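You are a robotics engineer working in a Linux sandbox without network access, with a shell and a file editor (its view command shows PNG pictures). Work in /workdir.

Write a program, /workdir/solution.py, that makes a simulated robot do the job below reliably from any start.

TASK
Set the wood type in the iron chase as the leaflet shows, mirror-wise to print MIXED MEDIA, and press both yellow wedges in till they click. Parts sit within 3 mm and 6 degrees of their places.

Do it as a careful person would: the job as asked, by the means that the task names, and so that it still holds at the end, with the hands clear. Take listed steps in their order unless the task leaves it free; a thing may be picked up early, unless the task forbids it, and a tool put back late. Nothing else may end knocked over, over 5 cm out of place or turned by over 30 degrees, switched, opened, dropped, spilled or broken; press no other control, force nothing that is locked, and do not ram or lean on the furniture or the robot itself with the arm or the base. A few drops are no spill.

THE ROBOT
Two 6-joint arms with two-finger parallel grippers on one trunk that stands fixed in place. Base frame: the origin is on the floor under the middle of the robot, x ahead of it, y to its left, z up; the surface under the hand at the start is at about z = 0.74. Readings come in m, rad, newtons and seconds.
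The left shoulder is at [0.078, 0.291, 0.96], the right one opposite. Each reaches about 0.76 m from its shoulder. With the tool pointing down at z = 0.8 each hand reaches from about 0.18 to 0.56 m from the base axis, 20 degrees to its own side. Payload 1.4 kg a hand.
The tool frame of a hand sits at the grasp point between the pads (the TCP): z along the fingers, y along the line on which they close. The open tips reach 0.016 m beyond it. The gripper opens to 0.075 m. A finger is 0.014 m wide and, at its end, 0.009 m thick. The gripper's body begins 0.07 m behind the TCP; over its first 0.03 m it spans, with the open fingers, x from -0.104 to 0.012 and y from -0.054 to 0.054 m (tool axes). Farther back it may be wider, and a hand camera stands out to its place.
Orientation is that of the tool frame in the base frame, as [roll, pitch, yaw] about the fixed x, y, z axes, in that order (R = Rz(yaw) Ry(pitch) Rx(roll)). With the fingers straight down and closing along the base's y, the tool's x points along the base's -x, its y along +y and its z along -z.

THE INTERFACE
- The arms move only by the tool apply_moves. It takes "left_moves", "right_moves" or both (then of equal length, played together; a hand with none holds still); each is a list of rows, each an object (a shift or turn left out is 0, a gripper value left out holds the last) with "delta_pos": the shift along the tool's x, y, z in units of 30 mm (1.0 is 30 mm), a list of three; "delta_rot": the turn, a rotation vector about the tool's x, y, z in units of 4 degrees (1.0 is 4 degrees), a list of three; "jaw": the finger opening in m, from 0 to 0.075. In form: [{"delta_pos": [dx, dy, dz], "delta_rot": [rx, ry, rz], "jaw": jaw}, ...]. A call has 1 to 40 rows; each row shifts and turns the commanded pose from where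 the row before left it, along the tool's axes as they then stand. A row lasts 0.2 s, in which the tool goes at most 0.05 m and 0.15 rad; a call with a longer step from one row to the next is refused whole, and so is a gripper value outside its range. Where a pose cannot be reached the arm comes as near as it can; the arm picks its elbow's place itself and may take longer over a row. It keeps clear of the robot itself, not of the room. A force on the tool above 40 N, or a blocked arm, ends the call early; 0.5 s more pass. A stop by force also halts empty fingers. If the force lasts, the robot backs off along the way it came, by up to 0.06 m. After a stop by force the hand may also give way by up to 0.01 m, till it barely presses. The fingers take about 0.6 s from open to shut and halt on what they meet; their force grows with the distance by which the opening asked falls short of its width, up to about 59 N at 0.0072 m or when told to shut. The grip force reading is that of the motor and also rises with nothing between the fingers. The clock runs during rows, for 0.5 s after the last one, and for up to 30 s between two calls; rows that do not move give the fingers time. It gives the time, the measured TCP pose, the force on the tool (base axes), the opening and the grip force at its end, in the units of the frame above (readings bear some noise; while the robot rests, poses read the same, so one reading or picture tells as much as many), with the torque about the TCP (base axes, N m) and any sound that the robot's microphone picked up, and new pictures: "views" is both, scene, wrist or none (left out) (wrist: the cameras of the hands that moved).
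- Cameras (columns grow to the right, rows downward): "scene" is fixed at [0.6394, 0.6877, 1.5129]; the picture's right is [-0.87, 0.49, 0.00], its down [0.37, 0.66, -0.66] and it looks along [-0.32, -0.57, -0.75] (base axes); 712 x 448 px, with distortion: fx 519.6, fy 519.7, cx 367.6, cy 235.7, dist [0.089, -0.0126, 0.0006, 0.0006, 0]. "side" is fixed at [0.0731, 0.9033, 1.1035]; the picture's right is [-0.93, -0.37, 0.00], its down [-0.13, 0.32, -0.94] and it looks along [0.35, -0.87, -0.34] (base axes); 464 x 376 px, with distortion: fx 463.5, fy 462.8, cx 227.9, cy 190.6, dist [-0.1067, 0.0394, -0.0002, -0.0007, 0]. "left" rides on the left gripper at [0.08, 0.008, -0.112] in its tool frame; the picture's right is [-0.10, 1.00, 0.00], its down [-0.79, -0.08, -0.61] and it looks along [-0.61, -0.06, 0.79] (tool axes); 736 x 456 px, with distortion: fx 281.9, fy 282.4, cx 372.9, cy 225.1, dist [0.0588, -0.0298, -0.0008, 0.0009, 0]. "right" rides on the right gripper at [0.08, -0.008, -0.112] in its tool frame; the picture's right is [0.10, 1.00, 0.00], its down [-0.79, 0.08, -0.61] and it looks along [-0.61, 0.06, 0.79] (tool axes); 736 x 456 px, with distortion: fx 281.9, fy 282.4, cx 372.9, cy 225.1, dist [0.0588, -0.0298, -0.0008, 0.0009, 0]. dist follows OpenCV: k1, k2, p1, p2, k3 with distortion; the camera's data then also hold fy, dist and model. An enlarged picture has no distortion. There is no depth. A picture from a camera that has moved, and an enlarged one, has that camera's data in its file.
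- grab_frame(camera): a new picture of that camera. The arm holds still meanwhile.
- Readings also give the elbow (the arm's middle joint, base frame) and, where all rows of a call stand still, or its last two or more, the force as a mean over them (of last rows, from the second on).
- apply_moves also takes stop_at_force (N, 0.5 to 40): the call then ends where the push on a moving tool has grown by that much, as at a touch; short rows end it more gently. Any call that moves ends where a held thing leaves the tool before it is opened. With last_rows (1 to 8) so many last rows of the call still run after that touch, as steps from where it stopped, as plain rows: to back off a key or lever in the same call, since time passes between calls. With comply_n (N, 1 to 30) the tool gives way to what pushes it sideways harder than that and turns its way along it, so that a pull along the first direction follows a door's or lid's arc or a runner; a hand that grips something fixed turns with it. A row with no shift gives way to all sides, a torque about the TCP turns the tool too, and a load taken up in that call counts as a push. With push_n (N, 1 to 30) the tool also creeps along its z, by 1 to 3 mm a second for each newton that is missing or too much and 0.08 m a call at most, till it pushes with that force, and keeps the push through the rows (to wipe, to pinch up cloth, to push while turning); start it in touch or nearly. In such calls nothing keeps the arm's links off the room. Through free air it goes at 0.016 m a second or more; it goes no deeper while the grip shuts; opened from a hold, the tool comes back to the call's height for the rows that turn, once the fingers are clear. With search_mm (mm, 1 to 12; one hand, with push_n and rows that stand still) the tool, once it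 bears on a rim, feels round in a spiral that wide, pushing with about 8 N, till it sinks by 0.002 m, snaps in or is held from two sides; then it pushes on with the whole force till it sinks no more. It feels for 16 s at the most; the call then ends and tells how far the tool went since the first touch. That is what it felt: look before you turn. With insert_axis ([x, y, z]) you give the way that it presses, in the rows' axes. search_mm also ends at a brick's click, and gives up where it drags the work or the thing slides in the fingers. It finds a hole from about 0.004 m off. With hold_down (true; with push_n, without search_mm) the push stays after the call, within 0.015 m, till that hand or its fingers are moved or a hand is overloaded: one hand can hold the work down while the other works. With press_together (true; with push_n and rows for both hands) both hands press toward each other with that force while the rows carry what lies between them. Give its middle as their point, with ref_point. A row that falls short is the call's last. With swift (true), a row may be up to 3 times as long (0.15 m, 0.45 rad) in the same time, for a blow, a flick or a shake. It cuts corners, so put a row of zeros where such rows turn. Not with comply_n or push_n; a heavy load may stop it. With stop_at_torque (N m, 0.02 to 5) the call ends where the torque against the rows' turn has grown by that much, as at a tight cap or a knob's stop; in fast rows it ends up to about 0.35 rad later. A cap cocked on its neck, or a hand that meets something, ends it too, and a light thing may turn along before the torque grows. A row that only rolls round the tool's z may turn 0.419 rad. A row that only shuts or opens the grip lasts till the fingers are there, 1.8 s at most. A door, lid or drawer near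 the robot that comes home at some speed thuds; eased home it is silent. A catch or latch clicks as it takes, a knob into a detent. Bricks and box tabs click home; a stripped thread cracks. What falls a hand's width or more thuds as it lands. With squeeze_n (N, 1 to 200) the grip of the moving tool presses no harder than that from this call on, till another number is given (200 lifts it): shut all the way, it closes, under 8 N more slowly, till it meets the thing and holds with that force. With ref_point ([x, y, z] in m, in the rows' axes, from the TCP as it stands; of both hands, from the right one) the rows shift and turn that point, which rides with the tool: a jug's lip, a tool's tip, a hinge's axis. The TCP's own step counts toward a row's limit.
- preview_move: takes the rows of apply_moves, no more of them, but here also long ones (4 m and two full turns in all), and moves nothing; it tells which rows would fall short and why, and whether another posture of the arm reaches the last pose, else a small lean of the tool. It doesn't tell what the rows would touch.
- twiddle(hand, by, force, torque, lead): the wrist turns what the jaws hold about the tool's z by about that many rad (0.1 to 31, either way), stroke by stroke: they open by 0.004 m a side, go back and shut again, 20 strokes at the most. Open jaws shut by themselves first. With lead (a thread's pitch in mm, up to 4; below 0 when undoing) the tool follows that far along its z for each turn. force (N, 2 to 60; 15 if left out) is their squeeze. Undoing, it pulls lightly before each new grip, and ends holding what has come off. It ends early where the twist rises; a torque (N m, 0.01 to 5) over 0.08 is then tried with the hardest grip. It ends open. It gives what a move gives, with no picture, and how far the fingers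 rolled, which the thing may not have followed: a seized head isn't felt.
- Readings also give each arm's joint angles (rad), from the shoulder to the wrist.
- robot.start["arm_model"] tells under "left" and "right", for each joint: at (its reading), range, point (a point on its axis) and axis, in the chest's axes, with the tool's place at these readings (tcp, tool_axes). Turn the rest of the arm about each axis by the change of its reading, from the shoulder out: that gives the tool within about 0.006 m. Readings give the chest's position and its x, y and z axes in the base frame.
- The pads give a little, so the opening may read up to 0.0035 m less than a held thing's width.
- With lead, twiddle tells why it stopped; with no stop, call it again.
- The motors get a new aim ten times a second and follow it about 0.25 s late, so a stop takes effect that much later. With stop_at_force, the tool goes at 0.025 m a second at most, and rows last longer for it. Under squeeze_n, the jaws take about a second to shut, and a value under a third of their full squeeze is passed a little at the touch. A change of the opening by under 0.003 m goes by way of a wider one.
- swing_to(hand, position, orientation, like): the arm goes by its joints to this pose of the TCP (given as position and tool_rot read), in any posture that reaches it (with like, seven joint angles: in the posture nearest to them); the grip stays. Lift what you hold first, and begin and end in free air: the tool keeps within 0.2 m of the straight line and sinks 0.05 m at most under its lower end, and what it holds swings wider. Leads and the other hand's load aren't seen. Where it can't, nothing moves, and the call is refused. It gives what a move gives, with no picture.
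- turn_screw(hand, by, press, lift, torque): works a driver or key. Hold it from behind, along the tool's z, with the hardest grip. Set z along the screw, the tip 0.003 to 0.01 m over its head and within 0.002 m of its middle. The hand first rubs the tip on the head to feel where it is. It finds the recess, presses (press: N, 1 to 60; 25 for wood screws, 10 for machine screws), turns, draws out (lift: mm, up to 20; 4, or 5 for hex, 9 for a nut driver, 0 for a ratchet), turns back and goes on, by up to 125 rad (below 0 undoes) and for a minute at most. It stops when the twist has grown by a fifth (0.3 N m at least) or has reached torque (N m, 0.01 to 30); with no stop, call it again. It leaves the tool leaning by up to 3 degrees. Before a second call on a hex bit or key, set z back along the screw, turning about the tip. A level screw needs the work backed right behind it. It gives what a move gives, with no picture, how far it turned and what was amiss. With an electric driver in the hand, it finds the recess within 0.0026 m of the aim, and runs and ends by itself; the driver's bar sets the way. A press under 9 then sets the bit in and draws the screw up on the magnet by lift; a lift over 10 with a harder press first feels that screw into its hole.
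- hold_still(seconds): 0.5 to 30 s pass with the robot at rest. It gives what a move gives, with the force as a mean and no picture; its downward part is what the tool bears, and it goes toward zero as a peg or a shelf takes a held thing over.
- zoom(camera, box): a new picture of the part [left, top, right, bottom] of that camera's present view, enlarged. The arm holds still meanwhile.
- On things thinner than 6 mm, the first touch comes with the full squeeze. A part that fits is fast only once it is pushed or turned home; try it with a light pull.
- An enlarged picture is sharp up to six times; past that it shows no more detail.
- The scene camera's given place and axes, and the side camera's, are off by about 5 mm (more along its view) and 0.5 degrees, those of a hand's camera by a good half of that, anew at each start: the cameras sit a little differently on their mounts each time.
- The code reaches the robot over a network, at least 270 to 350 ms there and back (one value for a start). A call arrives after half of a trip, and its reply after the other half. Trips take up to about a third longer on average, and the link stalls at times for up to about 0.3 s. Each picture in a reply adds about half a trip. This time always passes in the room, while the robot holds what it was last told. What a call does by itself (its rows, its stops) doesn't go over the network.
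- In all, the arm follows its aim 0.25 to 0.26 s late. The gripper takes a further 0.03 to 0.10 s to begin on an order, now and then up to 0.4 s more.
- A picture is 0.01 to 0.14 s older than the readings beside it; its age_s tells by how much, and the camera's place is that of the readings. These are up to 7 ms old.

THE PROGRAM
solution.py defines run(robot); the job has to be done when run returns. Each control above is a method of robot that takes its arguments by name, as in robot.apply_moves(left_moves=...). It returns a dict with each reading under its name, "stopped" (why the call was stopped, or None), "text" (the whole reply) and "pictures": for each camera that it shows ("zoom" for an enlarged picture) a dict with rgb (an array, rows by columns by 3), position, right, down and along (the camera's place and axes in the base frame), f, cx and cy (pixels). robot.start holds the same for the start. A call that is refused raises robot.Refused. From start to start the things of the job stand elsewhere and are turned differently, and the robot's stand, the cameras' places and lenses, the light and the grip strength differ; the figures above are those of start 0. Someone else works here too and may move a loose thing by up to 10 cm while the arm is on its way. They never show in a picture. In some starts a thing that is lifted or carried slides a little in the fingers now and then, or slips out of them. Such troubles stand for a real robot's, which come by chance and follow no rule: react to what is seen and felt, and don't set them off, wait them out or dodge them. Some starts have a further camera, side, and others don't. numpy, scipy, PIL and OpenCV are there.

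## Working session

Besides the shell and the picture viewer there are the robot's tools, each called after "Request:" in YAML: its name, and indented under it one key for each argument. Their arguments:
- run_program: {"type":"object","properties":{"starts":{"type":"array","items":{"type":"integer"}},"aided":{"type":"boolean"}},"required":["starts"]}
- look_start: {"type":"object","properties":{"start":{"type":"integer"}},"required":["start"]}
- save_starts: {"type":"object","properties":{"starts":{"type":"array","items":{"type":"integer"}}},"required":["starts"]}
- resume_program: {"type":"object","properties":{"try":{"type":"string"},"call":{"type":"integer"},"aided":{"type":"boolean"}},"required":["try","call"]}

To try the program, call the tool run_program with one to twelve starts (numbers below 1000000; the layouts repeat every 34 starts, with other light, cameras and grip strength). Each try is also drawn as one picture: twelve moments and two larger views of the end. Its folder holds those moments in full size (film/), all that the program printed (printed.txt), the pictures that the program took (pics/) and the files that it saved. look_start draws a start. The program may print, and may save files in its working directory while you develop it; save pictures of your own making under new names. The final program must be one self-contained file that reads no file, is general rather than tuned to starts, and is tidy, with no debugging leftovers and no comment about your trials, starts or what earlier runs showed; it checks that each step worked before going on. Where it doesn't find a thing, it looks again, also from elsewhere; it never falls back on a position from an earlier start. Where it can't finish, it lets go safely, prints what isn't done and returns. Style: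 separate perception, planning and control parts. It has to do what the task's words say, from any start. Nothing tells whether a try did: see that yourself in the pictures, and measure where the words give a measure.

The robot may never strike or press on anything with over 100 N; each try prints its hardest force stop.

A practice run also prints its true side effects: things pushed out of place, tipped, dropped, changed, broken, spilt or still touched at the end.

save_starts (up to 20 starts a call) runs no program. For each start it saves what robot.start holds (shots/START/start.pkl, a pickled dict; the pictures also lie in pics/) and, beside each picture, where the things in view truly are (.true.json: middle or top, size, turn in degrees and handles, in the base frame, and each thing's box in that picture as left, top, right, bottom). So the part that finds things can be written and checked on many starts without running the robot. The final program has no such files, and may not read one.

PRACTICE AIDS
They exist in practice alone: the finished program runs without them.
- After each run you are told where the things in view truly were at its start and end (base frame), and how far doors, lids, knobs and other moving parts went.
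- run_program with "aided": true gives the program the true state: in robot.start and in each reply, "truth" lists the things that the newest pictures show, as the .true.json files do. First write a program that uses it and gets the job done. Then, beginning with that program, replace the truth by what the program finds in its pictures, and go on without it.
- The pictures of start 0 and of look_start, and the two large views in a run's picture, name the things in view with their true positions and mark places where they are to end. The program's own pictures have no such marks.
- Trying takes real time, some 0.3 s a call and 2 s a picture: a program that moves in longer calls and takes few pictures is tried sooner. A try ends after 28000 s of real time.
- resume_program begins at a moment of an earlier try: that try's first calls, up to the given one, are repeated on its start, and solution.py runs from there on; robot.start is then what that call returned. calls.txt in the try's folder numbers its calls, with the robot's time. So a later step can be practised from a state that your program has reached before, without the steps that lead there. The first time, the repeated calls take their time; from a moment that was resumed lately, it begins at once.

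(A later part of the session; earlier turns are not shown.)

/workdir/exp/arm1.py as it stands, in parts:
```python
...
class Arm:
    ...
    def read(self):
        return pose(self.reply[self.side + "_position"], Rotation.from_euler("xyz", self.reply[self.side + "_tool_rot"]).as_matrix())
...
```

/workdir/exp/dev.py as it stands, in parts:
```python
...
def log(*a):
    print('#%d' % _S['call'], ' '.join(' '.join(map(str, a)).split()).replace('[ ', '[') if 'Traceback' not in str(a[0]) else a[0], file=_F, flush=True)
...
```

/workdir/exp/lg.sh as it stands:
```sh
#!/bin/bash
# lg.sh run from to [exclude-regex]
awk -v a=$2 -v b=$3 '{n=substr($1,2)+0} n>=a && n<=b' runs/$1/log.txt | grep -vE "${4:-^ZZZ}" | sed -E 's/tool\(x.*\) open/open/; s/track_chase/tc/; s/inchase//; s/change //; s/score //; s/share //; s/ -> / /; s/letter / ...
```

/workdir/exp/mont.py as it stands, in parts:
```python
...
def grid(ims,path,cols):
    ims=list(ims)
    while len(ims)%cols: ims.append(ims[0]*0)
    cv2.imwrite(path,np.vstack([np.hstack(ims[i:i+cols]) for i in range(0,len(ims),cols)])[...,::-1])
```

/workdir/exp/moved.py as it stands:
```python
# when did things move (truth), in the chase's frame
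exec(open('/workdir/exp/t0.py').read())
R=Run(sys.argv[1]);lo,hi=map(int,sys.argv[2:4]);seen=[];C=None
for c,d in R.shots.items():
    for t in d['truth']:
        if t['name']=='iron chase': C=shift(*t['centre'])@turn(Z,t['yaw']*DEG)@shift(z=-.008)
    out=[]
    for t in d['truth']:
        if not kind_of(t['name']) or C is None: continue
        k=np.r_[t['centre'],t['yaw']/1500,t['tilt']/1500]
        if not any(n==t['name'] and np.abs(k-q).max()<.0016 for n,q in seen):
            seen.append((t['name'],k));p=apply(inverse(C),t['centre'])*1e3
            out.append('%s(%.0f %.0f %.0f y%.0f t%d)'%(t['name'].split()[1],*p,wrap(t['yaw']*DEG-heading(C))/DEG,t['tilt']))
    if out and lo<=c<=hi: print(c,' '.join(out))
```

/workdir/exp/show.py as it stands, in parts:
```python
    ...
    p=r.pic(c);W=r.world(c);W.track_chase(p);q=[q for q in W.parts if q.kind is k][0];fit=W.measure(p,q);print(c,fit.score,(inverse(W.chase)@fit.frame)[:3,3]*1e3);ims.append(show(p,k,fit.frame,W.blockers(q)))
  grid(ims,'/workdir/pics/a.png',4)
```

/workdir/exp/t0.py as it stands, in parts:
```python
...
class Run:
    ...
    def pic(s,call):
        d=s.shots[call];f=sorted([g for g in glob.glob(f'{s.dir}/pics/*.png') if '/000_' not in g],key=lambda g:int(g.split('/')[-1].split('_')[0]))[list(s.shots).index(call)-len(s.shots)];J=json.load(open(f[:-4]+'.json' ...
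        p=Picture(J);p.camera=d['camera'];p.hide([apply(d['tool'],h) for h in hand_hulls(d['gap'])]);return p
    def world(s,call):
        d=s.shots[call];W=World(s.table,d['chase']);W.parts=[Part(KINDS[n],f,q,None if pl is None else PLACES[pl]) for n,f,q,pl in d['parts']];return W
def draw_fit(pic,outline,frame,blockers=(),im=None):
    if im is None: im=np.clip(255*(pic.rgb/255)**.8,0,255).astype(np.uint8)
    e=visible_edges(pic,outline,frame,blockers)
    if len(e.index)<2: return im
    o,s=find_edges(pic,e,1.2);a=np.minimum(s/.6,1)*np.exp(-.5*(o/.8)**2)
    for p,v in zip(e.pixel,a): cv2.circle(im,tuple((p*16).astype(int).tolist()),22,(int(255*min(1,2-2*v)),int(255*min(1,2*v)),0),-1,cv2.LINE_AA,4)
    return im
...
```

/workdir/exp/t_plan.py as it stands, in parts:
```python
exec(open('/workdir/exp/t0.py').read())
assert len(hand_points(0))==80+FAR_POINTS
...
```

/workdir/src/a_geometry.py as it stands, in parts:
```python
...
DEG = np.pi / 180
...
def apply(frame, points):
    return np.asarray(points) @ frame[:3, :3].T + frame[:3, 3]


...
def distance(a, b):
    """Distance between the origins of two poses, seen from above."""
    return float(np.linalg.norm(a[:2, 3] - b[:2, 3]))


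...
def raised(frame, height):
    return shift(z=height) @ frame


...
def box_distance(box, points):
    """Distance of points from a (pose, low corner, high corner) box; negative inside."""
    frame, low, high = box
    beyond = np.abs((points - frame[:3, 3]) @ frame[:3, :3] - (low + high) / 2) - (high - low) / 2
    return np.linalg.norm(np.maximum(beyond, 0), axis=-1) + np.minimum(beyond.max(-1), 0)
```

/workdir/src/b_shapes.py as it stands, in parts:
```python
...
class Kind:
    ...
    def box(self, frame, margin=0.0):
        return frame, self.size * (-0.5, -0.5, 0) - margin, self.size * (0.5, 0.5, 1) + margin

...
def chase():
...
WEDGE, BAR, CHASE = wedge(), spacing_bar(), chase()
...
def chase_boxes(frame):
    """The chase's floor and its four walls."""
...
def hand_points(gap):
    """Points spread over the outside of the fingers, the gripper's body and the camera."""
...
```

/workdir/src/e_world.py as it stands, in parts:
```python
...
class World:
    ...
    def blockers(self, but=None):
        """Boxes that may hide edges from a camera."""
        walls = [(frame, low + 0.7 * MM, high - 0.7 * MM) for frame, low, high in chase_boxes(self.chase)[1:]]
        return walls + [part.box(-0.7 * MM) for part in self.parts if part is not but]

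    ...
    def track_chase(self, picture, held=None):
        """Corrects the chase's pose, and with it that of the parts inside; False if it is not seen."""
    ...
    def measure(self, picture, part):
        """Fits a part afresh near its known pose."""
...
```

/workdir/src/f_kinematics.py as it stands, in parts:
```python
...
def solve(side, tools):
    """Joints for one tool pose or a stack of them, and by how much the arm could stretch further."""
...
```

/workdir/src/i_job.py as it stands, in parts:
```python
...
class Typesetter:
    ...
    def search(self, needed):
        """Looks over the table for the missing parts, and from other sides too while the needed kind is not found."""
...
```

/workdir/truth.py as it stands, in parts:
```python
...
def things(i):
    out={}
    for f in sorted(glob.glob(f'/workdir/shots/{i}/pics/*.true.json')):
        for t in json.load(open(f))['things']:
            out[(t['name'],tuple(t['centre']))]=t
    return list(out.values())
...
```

```bash
cd /workdir; W=210 exp/lg.sh 017_start0 316 364 'ms (E|I|M|X|D|A|blue|red|SET)|fit_chase' | head -100; echo; W=210 exp/lg.sh 017_start0 583 596 'ms (E|I|M|X|D|A|blue|red|SET)|fit_chase'
```

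```text
#316 move l 2 gap 0.0 F [-2.3, 1.7, -0.1]
#316 settle True [-0.3 -1.5 -0.3 0.1 -0.1 -0.2]
#317 move l 6 gap 0.0 F [0.1, -1.4, 5.7] heard: snap
#318 move l 5 gap 0.0 F [-0.1, -0.3, -2.3]
#319 move l 3 gap 75.2 F [2.9, -1.3, 0.3]
#320 tc True [-0.2 0.2 -0.1 0.2 0.1 0.1]
#320 ms SET D 0.86 0.90 [0.2 0.1 0.5 -0.1 -1.5 -0.1]
#320 ms SET E 0.88 0.38 [-0.1 -0.2 -0.1 0.2 0 -0.2]
#320 ms SET wedge 0.90 0.70 [0.6 0.2 -1.6 -0.1 0.9 -0.4]
#320 ms SET I 0.79 0.36 [0.2 0.5 -0.2 0.3 -0.4 -0.1]
#320 ms SET A 0.82 0.57 [0.1 -0 0 -0.2 -0.1 -0.1]
#320 ms SET red diamond 0.89 0.83 [-0 -0.1 -0.7 0.1 0.2 -0 ]
#320 ms SET E 0.90 0.89 [0.7 -0.7 0.4 -0.2 -0.2 0.3]
#320 ms SET D 0.82 0.47 [-0 -0.1 0.6 -0.1 -0.9 -0.2]
#320 ms SET X 0.95 0.41 [1 -0.6 0.2 0.2 -0 0 ]
#320 inspect wedge (-87.3 29.6 7.8 | 0.1 0 y0) TRUE(-85.4 29.1 5.5 | tilt 0 y-0) place [-83.6 31.1]
#320 advance ==== 14 wedge cpu 164
#320 plan_move wedge right cost 1.7 pitch +30 open 54 (525.6 -228.9 740.7 | 0.3 0 y148.0) DIRECT
#320 take wedge
#321 move l 15 gap 75.2 F [-1.4, -1.3, -1.6]
#322 move r 12 gap 53.7 F [-2.9, -0.8, 1.2]
#323 ms wedge 0.97 1.00 [-1 3.1 1.4 0.6 0.8 -0.3]
#323 identify wedge 0.97 1.00 (524.7 -232.1 742.1 | 0.8 0.8 y147.7)
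#323 ms wedge 0.97 1.00 [-1 3.1 1.4 0.6 0.8 -0.3]
#324 move r 4 gap 53.7 F [-0.2, -1.1, 0.7]
#324 settle True [-0.7 0 0.1 0.4 0.3 -0.2]
#325 ms wedge 0.97 1.00 [0.4 0.4 0.3 0 0.4 0 ]
#326 move r 5 gap 53.7 F [0.2, -0.1, 0.9]
#326 settle True [0.2 0.7 0.1 -0.1 -0 0.1]
#327 move r 3 gap 36.5 F [-0.8, -1.4, -0.1]
#328 move r 5 gap 36.5 F [0.9, 0.2, -3.1]
#329 fit_held 0.00 0.71 [-1 -0.3 0.6 -0 -2 0.2]
#329 set_in (-83.6 -26.9 5.0 | 0.0 0 y0.0)
#330 move r 22 gap 36.5 F [-2.6, -3.0, 0.1]
#330 line_up
#331 fit_held 0.75 0.80 [7.1 -0.3 4.3 0.1 -47.9 -0.3]
#331 tc True [-2.3 -0.2 1.2 0.2 0.4 -0.4] wedge (-81.6 -29.5 46.9 | 0.2 -48.7 y-0.5) TRUE(-88.5 -28.9 43.5 | tilt 2 y-0)
#331 !! Setback the wedge has shifted in the fingers
#331 unload
#331 put_down
#331 route vias 1
#332 move r 29 gap 36.5 F [3.8, 0.8, -1.3]
#333 fit_held 0.82 0.81 [-0.7 0 0.5 0 -3.7 0 ]
#334 move r 5 gap 36.5 F [0.6, -0.7, 1.5]
#335 move r 5 gap 36.5 F [2.9, -0.5, 3.9]
#335 let_go
#336 move r 3 gap 51.4 F [-1.9, -0.6, 0.0]
#337 move r 4 gap 51.4 F [0.7, 0.1, -2.2]
#338 ms wedge 0.89 1.00 [-3 0.4 7.8 0.5 0.2 0.7]
#338 advance ==== 14 wedge cpu 172
#338 plan_move wedge right cost 1.8 pitch +55 open 54 (394.3 -77.6 751.0 | -0.7 -89.3 y-160.0) to (393.4 -79.5 747.7 | 0.0 -12.0 y142.0)
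#338 take wedge
#339 move r 6 gap 53.6 F [-0.6, 1.0, 0.2]
#340 ms wedge 0.96 1.00 [3.7 2 0.6 -0.6 -2.4 -1.3]
#340 identify wedge 0.96 1.00 (392.8 -79.2 754.9 | -2.1 86.6 y161.0)
#340 ms wedge 0.96 1.00 [3.7 2 0.6 -0.6 -2.4 -1.3]
#341 move r 4 gap 53.6 F [-6.3, 0.6, 1.4]
#341 settle True [1.9 0.2 -0.5 0.2 -0.6 0.1]
#342 ms wedge 0.97 1.00 [-1.1 -0.4 -0.3 0 -0.5 -0.6]
#343 move r 5 gap 53.6 F [-2.7, -0.3, 0.3]
#343 settle True [0.4 0.1 0.8 -0.1 -0.3 0.2]
#344 move r 3 gap 36.6 F [-0.3, 0.6, 0.0]
#345 move r 5 gap 36.6 F [-2.4, -0.8, -1.6]
#346 fit_held 0.98 0.74 [-0.9 -0.3 -1.1 -0.3 -1.3 0 ]
#346 put_down
#346 route vias 1
#347 move r 17 gap 37.1 F [3.0, 2.7, 0.8]
#348 fit_held 0.00 0.75 [-0 0 -0.4 -0 0.1 0 ]
#349 move r 5 gap 28.6 F [0.1, 0.7, 0.4] stopped in row 1 (right hand): the held thing left the tool; the commanded pose is now the msd one stopped in row 1 (right hand): the held thing left the tool; the comma
#350 move r 11 gap 28.6 F [0.3, -0.3, 2.7]
#350 forget wedge (152.1 -15.5 46.4 | 0.6 -12.4 y-136.1) TRUE(135.9 -27.4 -2.5 | tilt 90 y-137)
#351 move r 3 gap 28.6 F [0.1, -0.4, -1.2]
#351 !! Setback the wedge has slipped from the fingers
#351 advance ==== 14 wedge cpu 179
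#351 search
#351 look_at [384.4 -72.1]
#352 move r 11 gap 74.8 F [-5.8, -2.6, -1.3]
#353 tc True [4.3 -0.9 -5 0 0.1 0.2]
#353 ms SET bar 0.93 0.35 [2.9 -0.2 -0.1 0 0.1 0.3]
#353 ms SET D 0.89 0.84 [1.5 -0.2 0.4 -0.4 0.5 -0.4]
#353 ms SET E 0.89 0.86 [0.5 -0 0.3 -0.1 -0.1 -0.6]
#353 ms SET I 0.94 0.56 [0.2 -0.8 0.3 -0.2 0.3 -0.3]
#353 ms SET blue star 0.83 0.87 [-1.2 -1.3 1.2 -0.5 0.2 0 ]
#353 ms SET I 0.87 0.60 [-1.6 -0 0.1 0.3 0.8 -0.5]
#353 ms SET red diamond 0.91 0.55 [1.3 -1.4 -0.3 0.9 0.6 -0.6]
#353 ms SET E 0.89 0.85 [1.5 -0.2 0.5 -0.4 -0.4 -0.5]
#353 ms SET M 0.90 0.56 [1.7 -0.2 1 -0.1 -0.2 -0.4]
#353 ms SET D 0.91 0.85 [0.5 0.1 0.2 -0.1 0.3 -0.7]
#353 ms SET M 0.90 0.88 [0.5 -0.7 2.1 -0.6 -0.8 -0.7]
#353 ms SET X 0.90 0.84 [0.8 0.7 -0.7 -0.2 -0.2 -0.5]
#353 ms SET wedge 0.00 0.00 [0 0 0 0 -0 -5.]
#353 identify wedge 0.89 1.00 (384.9 -77.5 751.2 | 0.3 89.3 y-66.5)
#353 admit wedge 0.89 1.00 (384.9 -77.5 751.2 | 0.3 89.3 y-66.5) ADDED
#353 advance ==== 14 wedge cpu 182
#353 plan_move wedge right cost 2.5 pitch +0 open 37 (384.9 -77.5 751.2 | 0.3 89.3 y-66.5) to (404.2 -108.8 754.0 | 0.0 90.0 y0.0)
#353 take wedge
#354 move r 10 gap 36.7 F [0.5, 0.5, 0.9]
#355 tc True [-1.9 -1.7 0.8 -0.7 -0.5 0 ]
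#355 ms wedge 0.94 1.00 [-0.6 -2 2.1 -0 1.8 -0.4]
#355 identify wedge 0.94 1.00 (384.4 -74.7 751.8 | 0 87.6 y-36.9)

#583 ms wedge 0.96 1.00 [1.3 -0.1 0.2 -0 0.5 -0.1]
#584 move r 5 gap 53.7 F [-2.3, -0.6, 2.2]
#584 settle True [0.3 0.1 1.4 0 0.2 -0.1]
#585 move r 3 gap 36.7 F [0.3, 0.4, 0.0]
#586 move r 5 gap 36.7 F [-0.7, -0.7, -1.7]
#587 fit_held 0.97 0.73 [1.3 0.1 -1 -0.3 1.5 0 ]
#587 put_down
#587 route vias 1
#588 move r 21 gap 36.7 F [1.8, 0.2, 1.7]
#589 fit_held 0.00 0.74 [1.1 0.1 -0.1 0 0.6 0.1]
#590 move r 5 gap 36.7 F [-0.7, 0.3, 1.6]
#591 move r 5 gap 36.7 F [-1.5, -1.3, 4.4]
#591 let_go
#592 move r 3 gap 51.7 F [0.4, 0.1, 0.4]
#593 move r 4 gap 51.7 F [0.1, 0.1, -2.4]
#594 ms wedge 0.97 1.00 [2.4 -0.3 -1.6 -0.4 -0.1 1.4]
#594 advance ==== 14 wedge cpu 275
#594 plan_move wedge left cost 0.9 pitch +20 open 54 (429.0 -79.3 744.4 | -0.4 -0.1 y3.4) DIRECT
#594 take wedge
#595 move r 14 gap 51.7 F [-1.7, 1.8, -2.5]
#596 move l 18 gap 53.8 F [-5.5, 7.3, -1.0]
```

```bash
cd /workdir; cat exp/slides.py | head -30; python3 - <<'E'
import re,glob,numpy as np
for f in sorted(glob.glob('/workdir/runs/01[2-7]*/log.txt')):
    L=open(f).read().splitlines();n=0;out=[];gaps=[]
    for i,l in enumerate(L):
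        m=re.search(r'fit_held -> score ([\d.]+) share ([\d.]+) change \[(.*)\]',l)
        if m:
            n+=1;v=np.array(m.group(3).split(),float);s=float(m.group(1))
            prev=[x for x in L[max(0,i-4):i] if ' move ' in x]
            ctx=[x.split()[1] for x in L[max(0,i-5):i]]
            if np.abs(v[:3]).max()>3.5 or np.abs(v[3:]).max()>5 :
                tr=re.search(r'tilt (\d+)',' '.join(L[i+1:i+3]))
                out.append('%s %.2f %s %s%s'%(l.split()[0],s,np.round(v).astype(int).tolist(),'mv'+prev[-1].split()[4] if prev else '',' T'+tr.group(1) if tr else ''))
    print(f.split('/')[3],n,' | '.join(out))
E
```

```text
import re,sys,numpy as np
for r in sys.argv[1:]:
    out=[];name=ctx=''
    for l in open(f'/workdir/runs/{r}/log.txt'):
        w=l[l.find("#"):].split()
        if len(w)>1 and w[1]=='take': name=w[-1]
        if len(w)>1 and w[1] in('take','line_up','put_down'): ctx=w[1][0]
        if ' fit_held ' in l:
            v=np.array(l.split('[')[1].split(']')[0].split(),float);sc=float(w[w.index("score")+1])
            if np.abs(v).max()>1.8 or sc<.7: out.append('%s %s %s %.2f %s'%(w[0],name,ctx,sc,v.round().astype(int).tolist()))
            ctx='i' if ctx=='l' else ctx
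    print(r,' | '.join(out).replace(', ',' '))
012_start0 58 334.7 0.81 [-4, 0, 2, 0, 1, 0] mvr T2
013_start0 0 
013_start3 0 
013_start9 0 
014_start0 34 #146 0.76 [-5, 0, 2, 0, 1, 0] mv17 T4 | #162 0.92 [1, 1, -10, 0, 6, 1] mv6 T10 | #171 0.90 [1, -1, 8, 0, -9, -1] mv18 T10 | #177 0.80 [1, 0, 7, 0, -8, 0] mv19 T10 | #182 0.85 [4, 0, 8, 0, -8, 0] mv18 T10 | #205 0.98 [3, 0, 1, 0, -9, 0] mv18 T10 | #210 0.94 [-4, 0, -1, 0, -8, -1] mv17 T9 | #215 0.84 [-2, 0, -1, 0, -9, 0] mv17 T9
014_start3 45 
014_start9 69 #414 0.64 [-18, 2, -8, 1, 30, 0] mv19 T1 | #451 0.60 [4, 0, -3, 0, -18, 0] mv5 | #453 0.49 [-1, 0, 6, 0, 5, 0] mv21 T22 | #456 0.76 [-3, 0, 5, 0, 21, 0] mv19 T21 | #463 0.30 [-11, 4, -7, 0, 21, 0] mv4 T10
015_start9 0 
016_start9 5 #40 0.55 [4, 0, -3, 0, -20, 0] mv5 | #42 0.74 [-3, 0, 5, 0, 19, 0] mv18 T22 | #46 0.49 [4, 0, -4, 0, -19, 0] mv2 T9 | #50 0.19 [-7, 3, -5, 0, 21, 0] mv2 T10
017_start0 82 #331 0.75 [7, 0, 4, 0, -48, 0] mv22 T2 | #406 0.68 [2, 2, 0, 0, 0, 17] mv5 | #408 0.94 [-1, 0, 0, 0, 0, -16] mv6 | #451 0.70 [2, 1, 0, 0, 0, 17] mv5 | #453 0.93 [-1, 0, 0, 0, 0, -16] mv4 | #469 0.68 [1, 0, 0, 1, 0, 16] mv2 | #512 0.70 [-1, 0, 0, 1, 0, 36] mv5 | #514 0.92 [2, 0, 0, 0, 0, -36] mv7 | #527 0.70 [-1, 0, 0, 1, 0, 36] mv5 | #529 0.90 [2, 0, 0, 0, 0, -36] mv7
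017_start10 9 #70 0.82 [3, 0, -6, 0, -20, 0] mv17 T2 | #110 0.80 [3, 1, -3, 0, -36, 0] mv17 T4 | #112 0.52 [6, 0, -1, 0, -5, 0] mv14 T34
017_start16 97 
017_start17 21 
017_start18 51 #306 0.82 [3, 0, -4, 0, 0, 0] mv5 | #378 0.96 [-4, 0, 1, -1, -1, 0] mv5
017_start4 59 #233 0.88 [0, 0, -5, 0, 1, 0] mv28 T9
017_start5 52 
```

```bash
cd /workdir; X='ms (E|I|X|D|A|blue|red|wedge|SET)|fit_chase|tc |identify|advance'; W=170 exp/lg.sh 017_start18 47 72 "$X|track_chase|measure -> letter [EIXDA]|blue|red" | cut -c1-150 | head -60; echo; W=170 exp/lg.sh 017_start18 459 470 "fit_chase|track_chase|measure -> (SET|letter [EMXDA]|blue|red|yel)"; echo;  W=170 exp/lg.sh 017_start18 325 352 "fit_chase|measure -> (SET )?(letter|blue|red|yel)"
```

```text
#47 move l 7 gap 75.0 F [-4.2, -2.2, -0.6]
#48 ms M 0.82 1.00 [0.1 0.8 -2 -0.3 -0.2 -0.4]
#48 admit wedge 0.94 1.00 (429.7 545.3 745.1 | -0.7 0.9 y153.4) ADDED
#48 plan_move M left cost 1.2 pitch -25 open 56 (583.5 180.5 745.2 | -0.5 0.2 y61.2) DIRECT
#48 take M
#49 move l 21 gap 56.3 F [-5.9, 1.5, 0.9]
#50 ms M 0.98 1.00 [-2.2 3.8 1.8 0.4 0.1 -0.2]
#50 ms M 0.98 1.00 [-2.2 3.8 1.8 0.4 0.1 -0.2]
#51 move l 4 gap 56.3 F [-1.0, 1.2, 2.4]
#51 settle True [-0.2 -0.3 0.1 -0.2 -0 0.1]
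#52 ms M 0.99 1.00 [0 0.7 0 -0.2 -0.6 0 ]
#53 move l 5 gap 56.3 F [2.1, -2.8, 3.4]
#54 move l 3 gap 56.3 F [2.4, -3.9, 4.3]
#55 move l 3 gap 56.3 F [6.4, -5.1, 3.8]
#55 settle False [0.9 0.7 5.7 0.8 -0.6 -0 ]
#56 move l 3 gap 56.3 F [5.0, -3.5, 1.9]
#57 move l 4 gap 56.3 F [1.1, -0.3, -1.2]
#57 !! Setback the fingers do not get around the M
#57 plan_move M left cost 1.5 pitch +30 open 56 (578.5 180.7 747.1 | -0.2 -0.3 y61.1) DIRECT
#57 take M
#58 move l 30 gap 56.3 F [2.0, -0.5, -0.8]
#59 ms M 0.85 1.00 [1.8 -3.3 -0.3 -0.5 0.4 0.3]
#59 ms M 0.85 1.00 [1.8 -3.3 -0.3 -0.5 0.4 0.3]
#60 move l 4 gap 56.3 F [0.2, -1.4, 1.8]
#60 settle True [-2.2 0.1 -0.6 0.2 0.3 -0.2]
#61 ms M 0.83 1.00 [-0.4 0.7 -0.5 0.1 -0 0.1]
#62 move l 5 gap 56.3 F [-3.0, 0.8, 1.5]
#63 move l 2 gap 56.3 F [-0.1, 0.5, -1.1]
#64 move l 3 gap 56.3 F [-0.2, 0.6, -1.0]
#64 settle False [-4.1 1.2 -4.8 0.2 0.8 -0 ]
#65 move l 3 gap 56.3 F [3.7, -1.0, -0.2]
#66 move l 4 gap 56.3 F [-1.2, 0.6, -1.8]
#66 !! Setback the fingers do not get around the M
#66 plan_move M left cost 1.5 pitch +0 open 52 (489.0 385.6 742.3 | 0.1 -0.1 y150.0) to (509.8 362.8 746.0 | 0.0 0 y0.3)
#66 take M
#67 move l 8 gap 52.0 F [7.2, 2.1, -0.6]
#68 ms M 0.95 1.00 [-1.9 0.5 4.2 -0.2 0.6 0.5]
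#68 ms M 0.95 1.00 [-1.9 0.5 4.2 -0.2 0.6 0.5]
#69 move l 3 gap 52.0 F [7.1, 1.8, -1.6]
#69 settle True [-2.5 -2.4 0.7 -0.1 0.2 0 ]
#70 ms M 0.94 1.00 [-1.2 1.4 0.1 0.1 0.2 -0.2]
#71 move l 5 gap 52.0 F [-2.6, -0.2, 1.1]
#72 move l 3 gap 52.0 F [-4.7, -1.3, 1.1]

#459 move l 18 gap 55.5 F [-10.8, 2.6, -1.7]
#460 ms I 0.86 1.00 [-0.9 -0.1 5.6 -1.6 -2 -1.5]
#460 identify I 0.86 1.00 (675.9 102.7 749.2 | -0.6 -1.3 y5.1)
#460 ms I 0.86 1.00 [-0.9 -0.1 5.6 -1.6 -2 -1.5]
#461 move l 3 gap 55.5 F [8.2, -1.8, -2.1]
#462 move l 2 gap 55.5 F [-6.9, 1.7, 1.5]
#463 move l 2 gap 55.5 F [-4.8, 1.1, 0.9]
#463 settle True [-2.5 0.5 1.8 0.1 0.4 0 ]
#464 ms I 0.70 1.00 [-1.7 0.8 -0.3 0.5 -1.5 0.4]
#465 move l 5 gap 55.3 F [3.0, -0.3, 6.2]
#466 move l 3 gap 55.3 F [0.4, -0.8, 7.0]
#467 move l 3 gap 55.6 F [-8.8, 2.0, 5.9]
#467 settle False [1.9 -2 5.7 -0.4 -1 -0.1]
#468 move l 3 gap 55.6 F [2.2, -0.5, 5.8]
#469 move l 4 gap 55.6 F [-1.3, 0.7, -2.1]
#469 !! Setback the fingers do not get around the I
#469 advance ==== 11 I cpu 288
#469 plan_move I left cost 5.7 pitch -19 open 33 (674.2 103.2 748.8 | -0.5 -2.7 y4.9) to (510.0 327.8 746.0 | 0.0 0 y20.3)
#469 take I
#469 route vias 1
#470 move l 17 gap 32.4 F [-4.9, 1.1, 0.5]

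#325 move l 3 gap 17.0 F [2.9, -3.0, -0.5]
#326 move l 2 gap 17.0 F [0.5, -0.2, -1.0]
#326 settle True [-1 0.1 -1 -0.2 0.3 0.2]
#327 move l 17 gap 17.0 F [5.4, -4.4, 4.6]
#328 fit_held 0.86 0.48 [-0 0.1 -1 -0.1 0.4 -0.1]
#328 tc True [-0.5 1.5 -0.5 0.2 -0.2 0.3] bar (-1.1 -18.0 4.6 | 0.4 -1.4 y179.9) TRUE(0.3 -18.0 4.5 | tilt 1 y0)
#328 let_go
#329 move l 3 gap 31.8 F [-0.4, -1.4, 0.4]
#330 move l 4 gap 31.8 F [1.2, -0.4, -1.3]
#331 tc True [-1.5 -1 1.6 -0 0.4 -0 ]
#331 ms SET bar 0.96 0.95 [-2.4 -0 0.9 0 0.6 0.1]
#331 inspect bar (1.3 -17.9 5.4 | 0.4 -0.8 y-180.0) TRUE(0.3 -18.0 4.5 | tilt 0 y0) place [1.4 1.1]
#331 advance ==== 6 bar cpu 240
#331 push_bar
#332 move l 3 gap 0.1 F [2.5, -2.1, -0.9]
#333 tc True [0.3 1.7 -0.3 -0.2 -0.1 0.2]
#334 move l 3 gap 0.1 F [0.3, 0.1, 0.9]
#335 move l 2 gap 0.1 F [-3.0, 0.5, 2.4]
#335 settle True [-1 0.3 -0.1 0.1 0.2 -0 ]
#336 tc True [-0.3 -0.5 -0.9 -0.1 0.1 -0.1]
#337 move l 2 gap 0.1 F [-3.6, 1.6, 1.1]
#337 settle True [-1.2 -1.2 -0.7 0.1 0.2 -0.1]
#338 move l 17 gap 0.1 F [-7.1, 1.0, 1.7]
#339 move l 11 gap 0.1 F [-1.3, 1.8, -1.8]
#340 move l 3 gap 74.8 F [-1.4, 1.4, -0.2]
#341 tc True [2 -0.9 0.3 -0 0.2 -0.1]
#341 ms SET bar 0.58 0.71 [-0.2 -1.4 -1.1 0.2 -0.3 -0.2]
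#341 forget bar (1.4 1.1 5.0 | 0.0 0.0 y0.0) TRUE(-1.0 -1.0 4.5 | tilt 0 y0)
#341 ms SET bar 0.58 0.71 [-0.2 -1.4 -1.1 0.2 -0.3 -0.2]
#341 !! Setback the bar does not sit right
#341 advance ==== 6 bar cpu 242
#341 search
#341 look_at [450.8 154.2]
#342 move l 16 gap 74.8 F [-3.8, 0.7, -1.1]
#343 tc True [-0.5 0.5 -0.8 -0.1 -0.3 0.3]
#343 ms SET bar 0.80 0.88 [-2.3 -1.8 0 0.5 -0 -0.4]
#343 admit bar 0.80 0.88 (467.9 154.2 750.1 | 0.4 -0.3 y-89.9) ADDED
#343 PLACE 6 bar (-0.9 -0.7 5.0 | 0.5 0 y-0.4) TRUE(-1.0 -1.0 4.5 | tilt 0 y0)
#343 advance ==== 6 bar cpu 245
#343 push_bar
#344 move l 16 gap 0.2 F [2.7, -0.9, -0.8]
#345 tc True [1.4 0.3 1.4 0 -0 -0.4]
#346 move l 4 gap 0.2 F [1.1, -0.4, 1.5]
#346 settle True [-1.4 0.9 -1.1 0.1 0.2 0.1]
#347 tc True [-0.3 -0.4 -0.8 0.1 0.1 -0 ]
#348 move l 2 gap 0.2 F [-3.0, 1.7, 0.0]
#348 settle True [0.7 -0.6 0.4 0.1 -0.2 0.1]
#349 move l 15 gap 0.2 F [-6.4, 1.0, 1.8]
#350 move l 10 gap 0.2 F [-2.7, 1.8, -1.3]
#351 move l 3 gap 75.2 F [0.2, -0.7, 0.0]
#352 tc True [-1.1 0.7 0.3 0 0.1 0.2]
#352 ms SET bar 0.68 0.68 [-0.7 0.1 -0.2 0 0 -0.1]
#352 inspect bar (0.7 1.2 4.8 | 0.0 0.0 y-0.1) TRUE(-1.0 1.0 4.5 | tilt 0 y0) place [1.4 1.1]
#352 advance ==== 7 blue star cpu 248
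#352 plan_move blue star left cost 0.8 pitch +25 open 56 (579.8 102.9 746.1 | 0.6 0.5 y137.9) DIRECT
#352 take blue star
```

```bash
cd /workdir; W=170 exp/lg.sh 017_start4 222 275 "fit_chase|measure -> (SET )?(letter|blue|red|yel)" | head -90
```

```text
#222 move l 4 gap 53.7 F [0.3, 1.4, -2.5]
#223 tc True [-2.2 0.5 1.9 0.1 -0 -0.2]
#223 ms SET bar 0.41 0.43 [1.1 -1.7 -0.3 0.1 0.3 -0.8]
#223 inspect blue star (78.7 -29.3 6.5 | 0.2 0.2 y0.1) TRUE(78.1 -29.3 5.5 | tilt 0 y-0) place [78.9 -27.9]
#223 advance ==== 8 M cpu 147
#223 plan_move M left cost 0.1 pitch +0 open 56 (476.5 409.8 741.7 | -0.1 0.5 y-101.6) DIRECT
#223 take M
#224 move l 28 gap 55.7 F [3.9, 0.4, -1.0]
#225 identify M 0.86 1.00 (472.9 410.6 743.2 | 0.0 0.1 y-101.1)
#226 move l 4 gap 55.7 F [1.5, -0.2, 1.8]
#226 settle True [-0.1 -0.4 0.8 0.2 0.1 -0.3]
#228 move l 5 gap 55.7 F [0.2, 0.6, 1.3]
#228 settle True [0.2 0.6 0.3 0.2 0.1 -0.2]
#229 move l 3 gap 38.5 F [-0.6, -0.5, -0.1]
#230 move l 5 gap 38.5 F [-0.3, 1.0, -2.7]
#231 fit_held 0.88 0.91 [-0.3 -0.1 1.1 -0.2 -0.3 0.2]
#231 set_in (45.4 -27.9 5.0 | 0.0 0 y0.0)
#232 move l 28 gap 38.5 F [-0.7, 0.9, 0.1]
#232 line_up
#233 fit_held 0.88 0.93 [0.1 -0 -4.9 0 0.6 -0.1]
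#233 tc True [-0.8 0.4 0.4 -0.3 0.2 -0.1] M (40.6 -33.5 37.4 | -9.0 0.2 y0.1) TRUE(41.1 -31.6 36.5 | tilt 9 y-0)
#234 move l 2 gap 38.5 F [0.5, -0.9, -0.7]
#234 settle True [-0.3 1 1.4 0.3 0.3 0 ]
#235 move l 26 gap 38.5 F [0.0, -3.8, 5.7]
#236 fit_held 0.87 0.87 [-0.2 0 -0.1 -0 0.2 -0 ]
#236 tc True [3 -1.2 -1.6 0 0.1 0.3] M (44.4 -31.4 16.4 | -1.2 1.3 y-0.9) TRUE(45.1 -31.4 16.5 | tilt 2 y-1)
#237 move l 7 gap 38.5 F [5.1, -4.0, -0.1]
#237 line_up
#238 fit_held 0.88 0.93 [0.2 0 0.1 0.1 -0.2 0 ]
#238 tc True [-3.1 0.7 2.2 -0.1 -0 -0.2] M (42.1 -36.9 37.6 | -10.0 0.1 y-0.2) TRUE(42.2 -34.5 36.5 | tilt 10 y-0)
#239 move l 2 gap 38.5 F [-2.7, 2.1, -0.5]
#239 settle True [-0.9 -0.1 -1 0 -0.1 -0.3]
#240 move l 25 gap 38.5 F [0.2, -3.3, 6.5]
#241 fit_held 0.87 0.87 [-0.2 -0 -0.2 -0.1 0.2 -0 ]
#241 tc True [3.1 -0.7 -2.1 0.2 0 0.2] M (44.6 -32.4 16.5 | -1.2 1.6 y-0.4) TRUE(45.1 -31.4 16.5 | tilt 2 y-0)
#242 move l 7 gap 38.5 F [3.8, -4.3, -1.6]
#242 line_up
#243 fit_held 0.88 0.93 [0.2 0 0.2 0.1 -0.2 0 ]
#243 tc True [-2.9 0.8 2.2 -0.2 -0 -0.2] M (41.9 -37.0 36.3 | -9.6 0.1 y0.1) TRUE(42.2 -34.5 35.5 | tilt 10 y-0)
#244 move l 2 gap 38.5 F [4.8, -4.6, -0.5]
#245 move l 2 gap 38.5 F [0.2, 0.1, 0.6]
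#245 settle True [-0.3 -0.9 1 -0.4 -0.1 0.1]
#246 move l 26 gap 38.5 F [-0.6, -3.1, 6.3]
#247 fit_held 0.87 0.87 [-0.2 -0 -0.1 -0.1 0.2 -0 ]
#247 tc True [3 -0.6 -2.5 0.2 -0 0.2] M (44.6 -32.5 16.5 | -1.1 1.6 y-0.3) TRUE(45.2 -32.4 16.5 | tilt 2 y-0)
#248 move l 7 gap 38.5 F [4.6, -4.4, -1.7]
#248 !! Setback the M does not go in
#248 unload
#248 put_down
#248 route vias 1
#249 move l 8 gap 38.5 F [3.2, -3.2, -1.6]
#250 fit_held 0.85 0.93 [0.1 -0 0.1 -0.1 -0.2 0.1]
#251 move l 5 gap 38.5 F [-1.9, 1.5, 1.4]
#252 move l 5 gap 38.5 F [0.6, -0.8, 4.5]
#252 let_go
#253 move l 3 gap 53.4 F [-0.8, 0.8, -0.4]
#254 move l 4 gap 53.4 F [0.7, -0.6, -0.4]
#255 tc True [-0.7 -0.6 0.6 -0.1 -0.7 0 ]
#255 advance ==== 8 M cpu 154
#255 plan_move M left cost 0.6 pitch +20 open 56 (440.0 167.8 746.1 | -0.1 -1.1 y61.9) DIRECT
#255 take M
#256 move l 5 gap 55.7 F [-4.9, 0.9, 0.9]
#257 tc True [-0 1.2 -1 0.2 0.4 0.1]
#257 identify M 0.73 1.00 (438.9 167.9 744.6 | -0.1 -0.3 y62.0)
#258 move l 4 gap 55.7 F [0.9, 0.2, 1.4]
#258 settle True [-0.1 -0.7 0.6 0.2 -0.1 -0 ]
#260 move l 5 gap 55.7 F [-0.3, -0.2, 1.2]
#260 settle True [0.2 -1.5 0.3 0.1 -0.1 -0.3]
#261 move l 3 gap 38.6 F [0.4, -0.8, 0.2]
#262 move l 5 gap 38.6 F [-0.3, 0.0, -1.4]
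#263 fit_held 0.69 0.88 [-1.9 -0.1 1.4 0.1 -0.1 -0.5]
#263 set_in (45.4 -27.9 5.0 | 0.0 0 y0.0)
#264 move l 6 gap 38.6 F [1.9, 0.0, 0.0]
#264 line_up
#265 fit_held 0.69 0.87 [-0.2 0.1 -0.1 0.1 0.1 -0.1]
#265 tc True [-3.7 -1 2.2 0.1 0.2 -0.3] M (44.6 -33.5 47.4 | -9.6 0.0 y-0.2) TRUE(44.1 -31.5 45.5 | tilt 10 y-0)
#266 move l 3 gap 38.6 F [-0.5, 1.4, 1.5]
#267 move l 2 gap 38.6 F [-0.7, 1.2, -2.1]
#267 settle True [0.3 1.3 -0.6 0 -0 0.1]
#268 move l 25 gap 38.6 F [-1.4, -0.3, 4.2]
#269 fit_held 0.67 0.78 [0.4 -0 0.2 0.1 -0.1 -0.1]
#269 tc True [3 -0.2 -2.7 0.1 -0.2 0.2] M (46.1 -29.6 9.5 | 0.2 1.3 y-0.5) TRUE(45.1 -29.4 8.5 | tilt 2 y-0)
#269 let_go
#270 move l 3 gap 53.7 F [-4.3, 0.6, -0.6]
#271 move l 4 gap 53.7 F [-1.0, -0.1, -2.3]
#272 tc True [-2.1 0.3 2.3 -0.1 0.2 -0.2]
#272 ms SET bar 0.42 0.45 [0.9 -1.3 -0.3 0 0.3 -1.2]
#272 inspect M (44.9 -29.6 6.1 | 0 0.0 y-0.1) TRUE(44.1 -29.5 5.5 | tilt 0 y-0) place [45.4 -27.9]
#272 advance ==== 9 E cpu 164
#272 plan_move E right cost 2.4 pitch +25 open 41 (562.0 -56.2 744.0 | 0.4 0.2 y-82.5) to (517.5 -146.0 746.0 | 0.0 0 y-77.9)
```

```bash
cd /workdir; export OMP_NUM_THREADS=1 OPENBLAS_NUM_THREADS=1; rm -f pics/a.png; cat > /tmp/v.py <<'E'
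exec(open('/workdir/exp/t0.py').read())
ims=[]
for r,cs in (('017_start18',(52,464,341,352)),('017_start4',(223,272))):
  R=Run(r)
  for c in cs:
    p=R.pic(c); im=np.clip(255*(p.rgb/255)**.8,0,255).astype(np.uint8)
    W=R.world(c);b=[q for q in W.parts if q.kind is BAR and q.place]
    if c not in (52,464):
        W.track_chase(p); fit=W.measure(p,b[0]); draw_fit(p,BAR.outline,fit.frame,W.blockers(b[0]),im)
    else:
        T=R.shots[c]['tool'];pts=apply(raised(T,-.016),hand_points(.056))
        print(c,'stand',box_distance(W.table.stand,pts).min()*1e3,[(q.kind.name,round(box_distance(q.box(),pts).min()*1e3,1)) for q in W.parts if box_distance(q.box(),pts).min()<.015],'chase',min(box_distance(b,pts).min() for b in chase_boxes(W.chase))*1e3,'low',pts[:,2].min()*1e3)
    cv2.putText(im,r[-2:]+' '+str(c),(5,25),0,.9,(255,255,0),2)
    ims.append(cv2.resize(im,(660,410)))
grid(ims,'/workdir/pics/a.png',3)
E
python3 /tmp/v.py
```

```text
52 stand 92.00402401251063 [('blue star', np.float64(11.5)), ('letter M', np.float64(7.7))] chase 10.28749493902102 low 759.8514072159617
464 stand 25.04548636500295 [('letter X', np.float64(1.9)), ('letter I', np.float64(12.1)), ('letter M', np.float64(13.8)), ('letter E', np.float64(12.6)), ('letter I', np.float64(5.3))] chase 10.619919219140098 low 746.4735833554226
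```

View /workdir/pics/a.png

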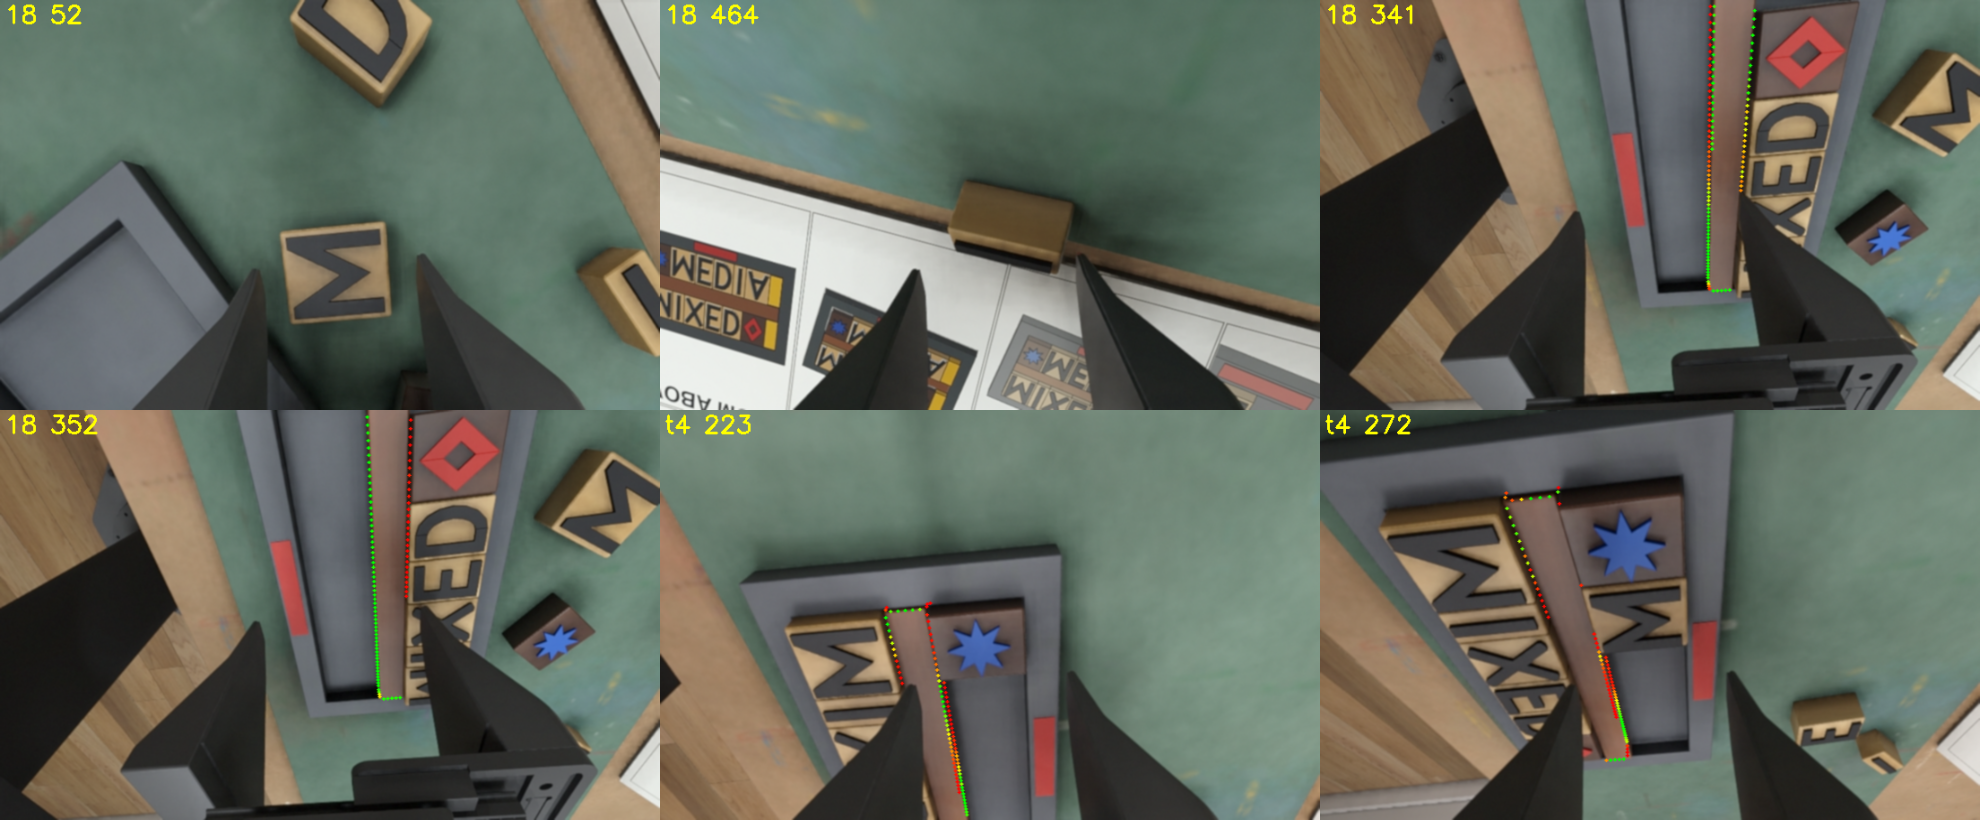

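```bash
cd /workdir; export OMP_NUM_THREADS=1 OPENBLAS_NUM_THREADS=1; sed -n 58,64p runs/017_start18/calls.txt | cut -c1-250; grep calibrate runs/017_start18/log.txt | tail -1; cat > /tmp/v.py <<'E'
exec(open('/workdir/exp/t0.py').read())
R=Run('017_start18')
for c in (52,61):
    T=R.shots[c]['tool'];j,s=solve('left',raised(T,-.016));print(c,j/DEG,s*1e3, T[:3,:3].round(2).tolist())
    W=R.world(c)
    print([(q.kind.name,(q.frame[:3,3]*1e3).round().tolist(),round(q.quality,1)) for q in W.parts if distance(q.frame,T)<.16], W.chase[:3,3]*1e3)
    print([(t['name'],t['centre']) for t in things(18) if np.hypot(t['centre'][0]-T[0,3],t['centre'][1]-T[1,3])<.16])
E
python3 /tmp/v.py; python3 exp/moved.py 017_start18 40 70
```

```text
58 205.8 s apply_moves
59 206.2 s zoom
60 209.2 s apply_moves
61 209.6 s zoom
62 211.8 s apply_moves
63 213.1 s apply_moves
64 214.6 s apply_moves
#25 calibrate -> 10 sightings [0.3 0.1 -0.1 2.2 0.4 -1.9] [0.5 0.8 -1.2 1.4 -0.8 4.9] (467.4 152.2 744.7 | 0.0 -0.0 y-89.8)
52 [-25.5  69.6  50.   58.5  24.5 -93.8] 25.59784610193677 [[0.44, 0.88, 0.21], [0.8, -0.48, 0.36], [0.42, 0.01, -0.91]]
[('blue star', [576.0, 103.0, 748.0], np.float64(1.7)), ('letter I', [678.0, 104.0, 744.0], np.float64(0.9)), ('letter M', [579.0, 180.0, 747.0], np.float64(2.4)), ('letter D', [635.0, 247.0, 747.0], np.float64(2.5))] [471.3 155.1 743. ]
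[('iron chase', [0.476, 0.149, 0.754]), ('letter m block', [0.585, 0.176, 0.758]), ('blue star block', [0.58, 0.098, 0.758]), ('letter d block', [0.641, 0.242, 0.758]), ('letter i block', [0.676, 0.099, 0.758])]
61 [-18.4  68.4  45.2  60.1  29.4  78.2] 19.296476900210692 [[-0.41, -0.88, 0.24], [-0.76, 0.48, 0.44], [-0.5, -0.01, -0.87]]
[('blue star', [580.0, 103.0, 746.0], np.float64(3.9)), ('letter I', [678.0, 104.0, 744.0], np.float64(0.9)), ('letter M', [582.0, 181.0, 747.0], np.float64(1.9)), ('letter D', [635.0, 247.0, 747.0], np.float64(2.5))] [471.3 155.1 743. ]
[('iron chase', [0.476, 0.149, 0.754]), ('letter m block', [0.585, 0.176, 0.758]), ('blue star block', [0.58, 0.098, 0.758]), ('letter d block', [0.641, 0.242, 0.758]), ('letter i block', [0.676, 0.099, 0.758])]
```

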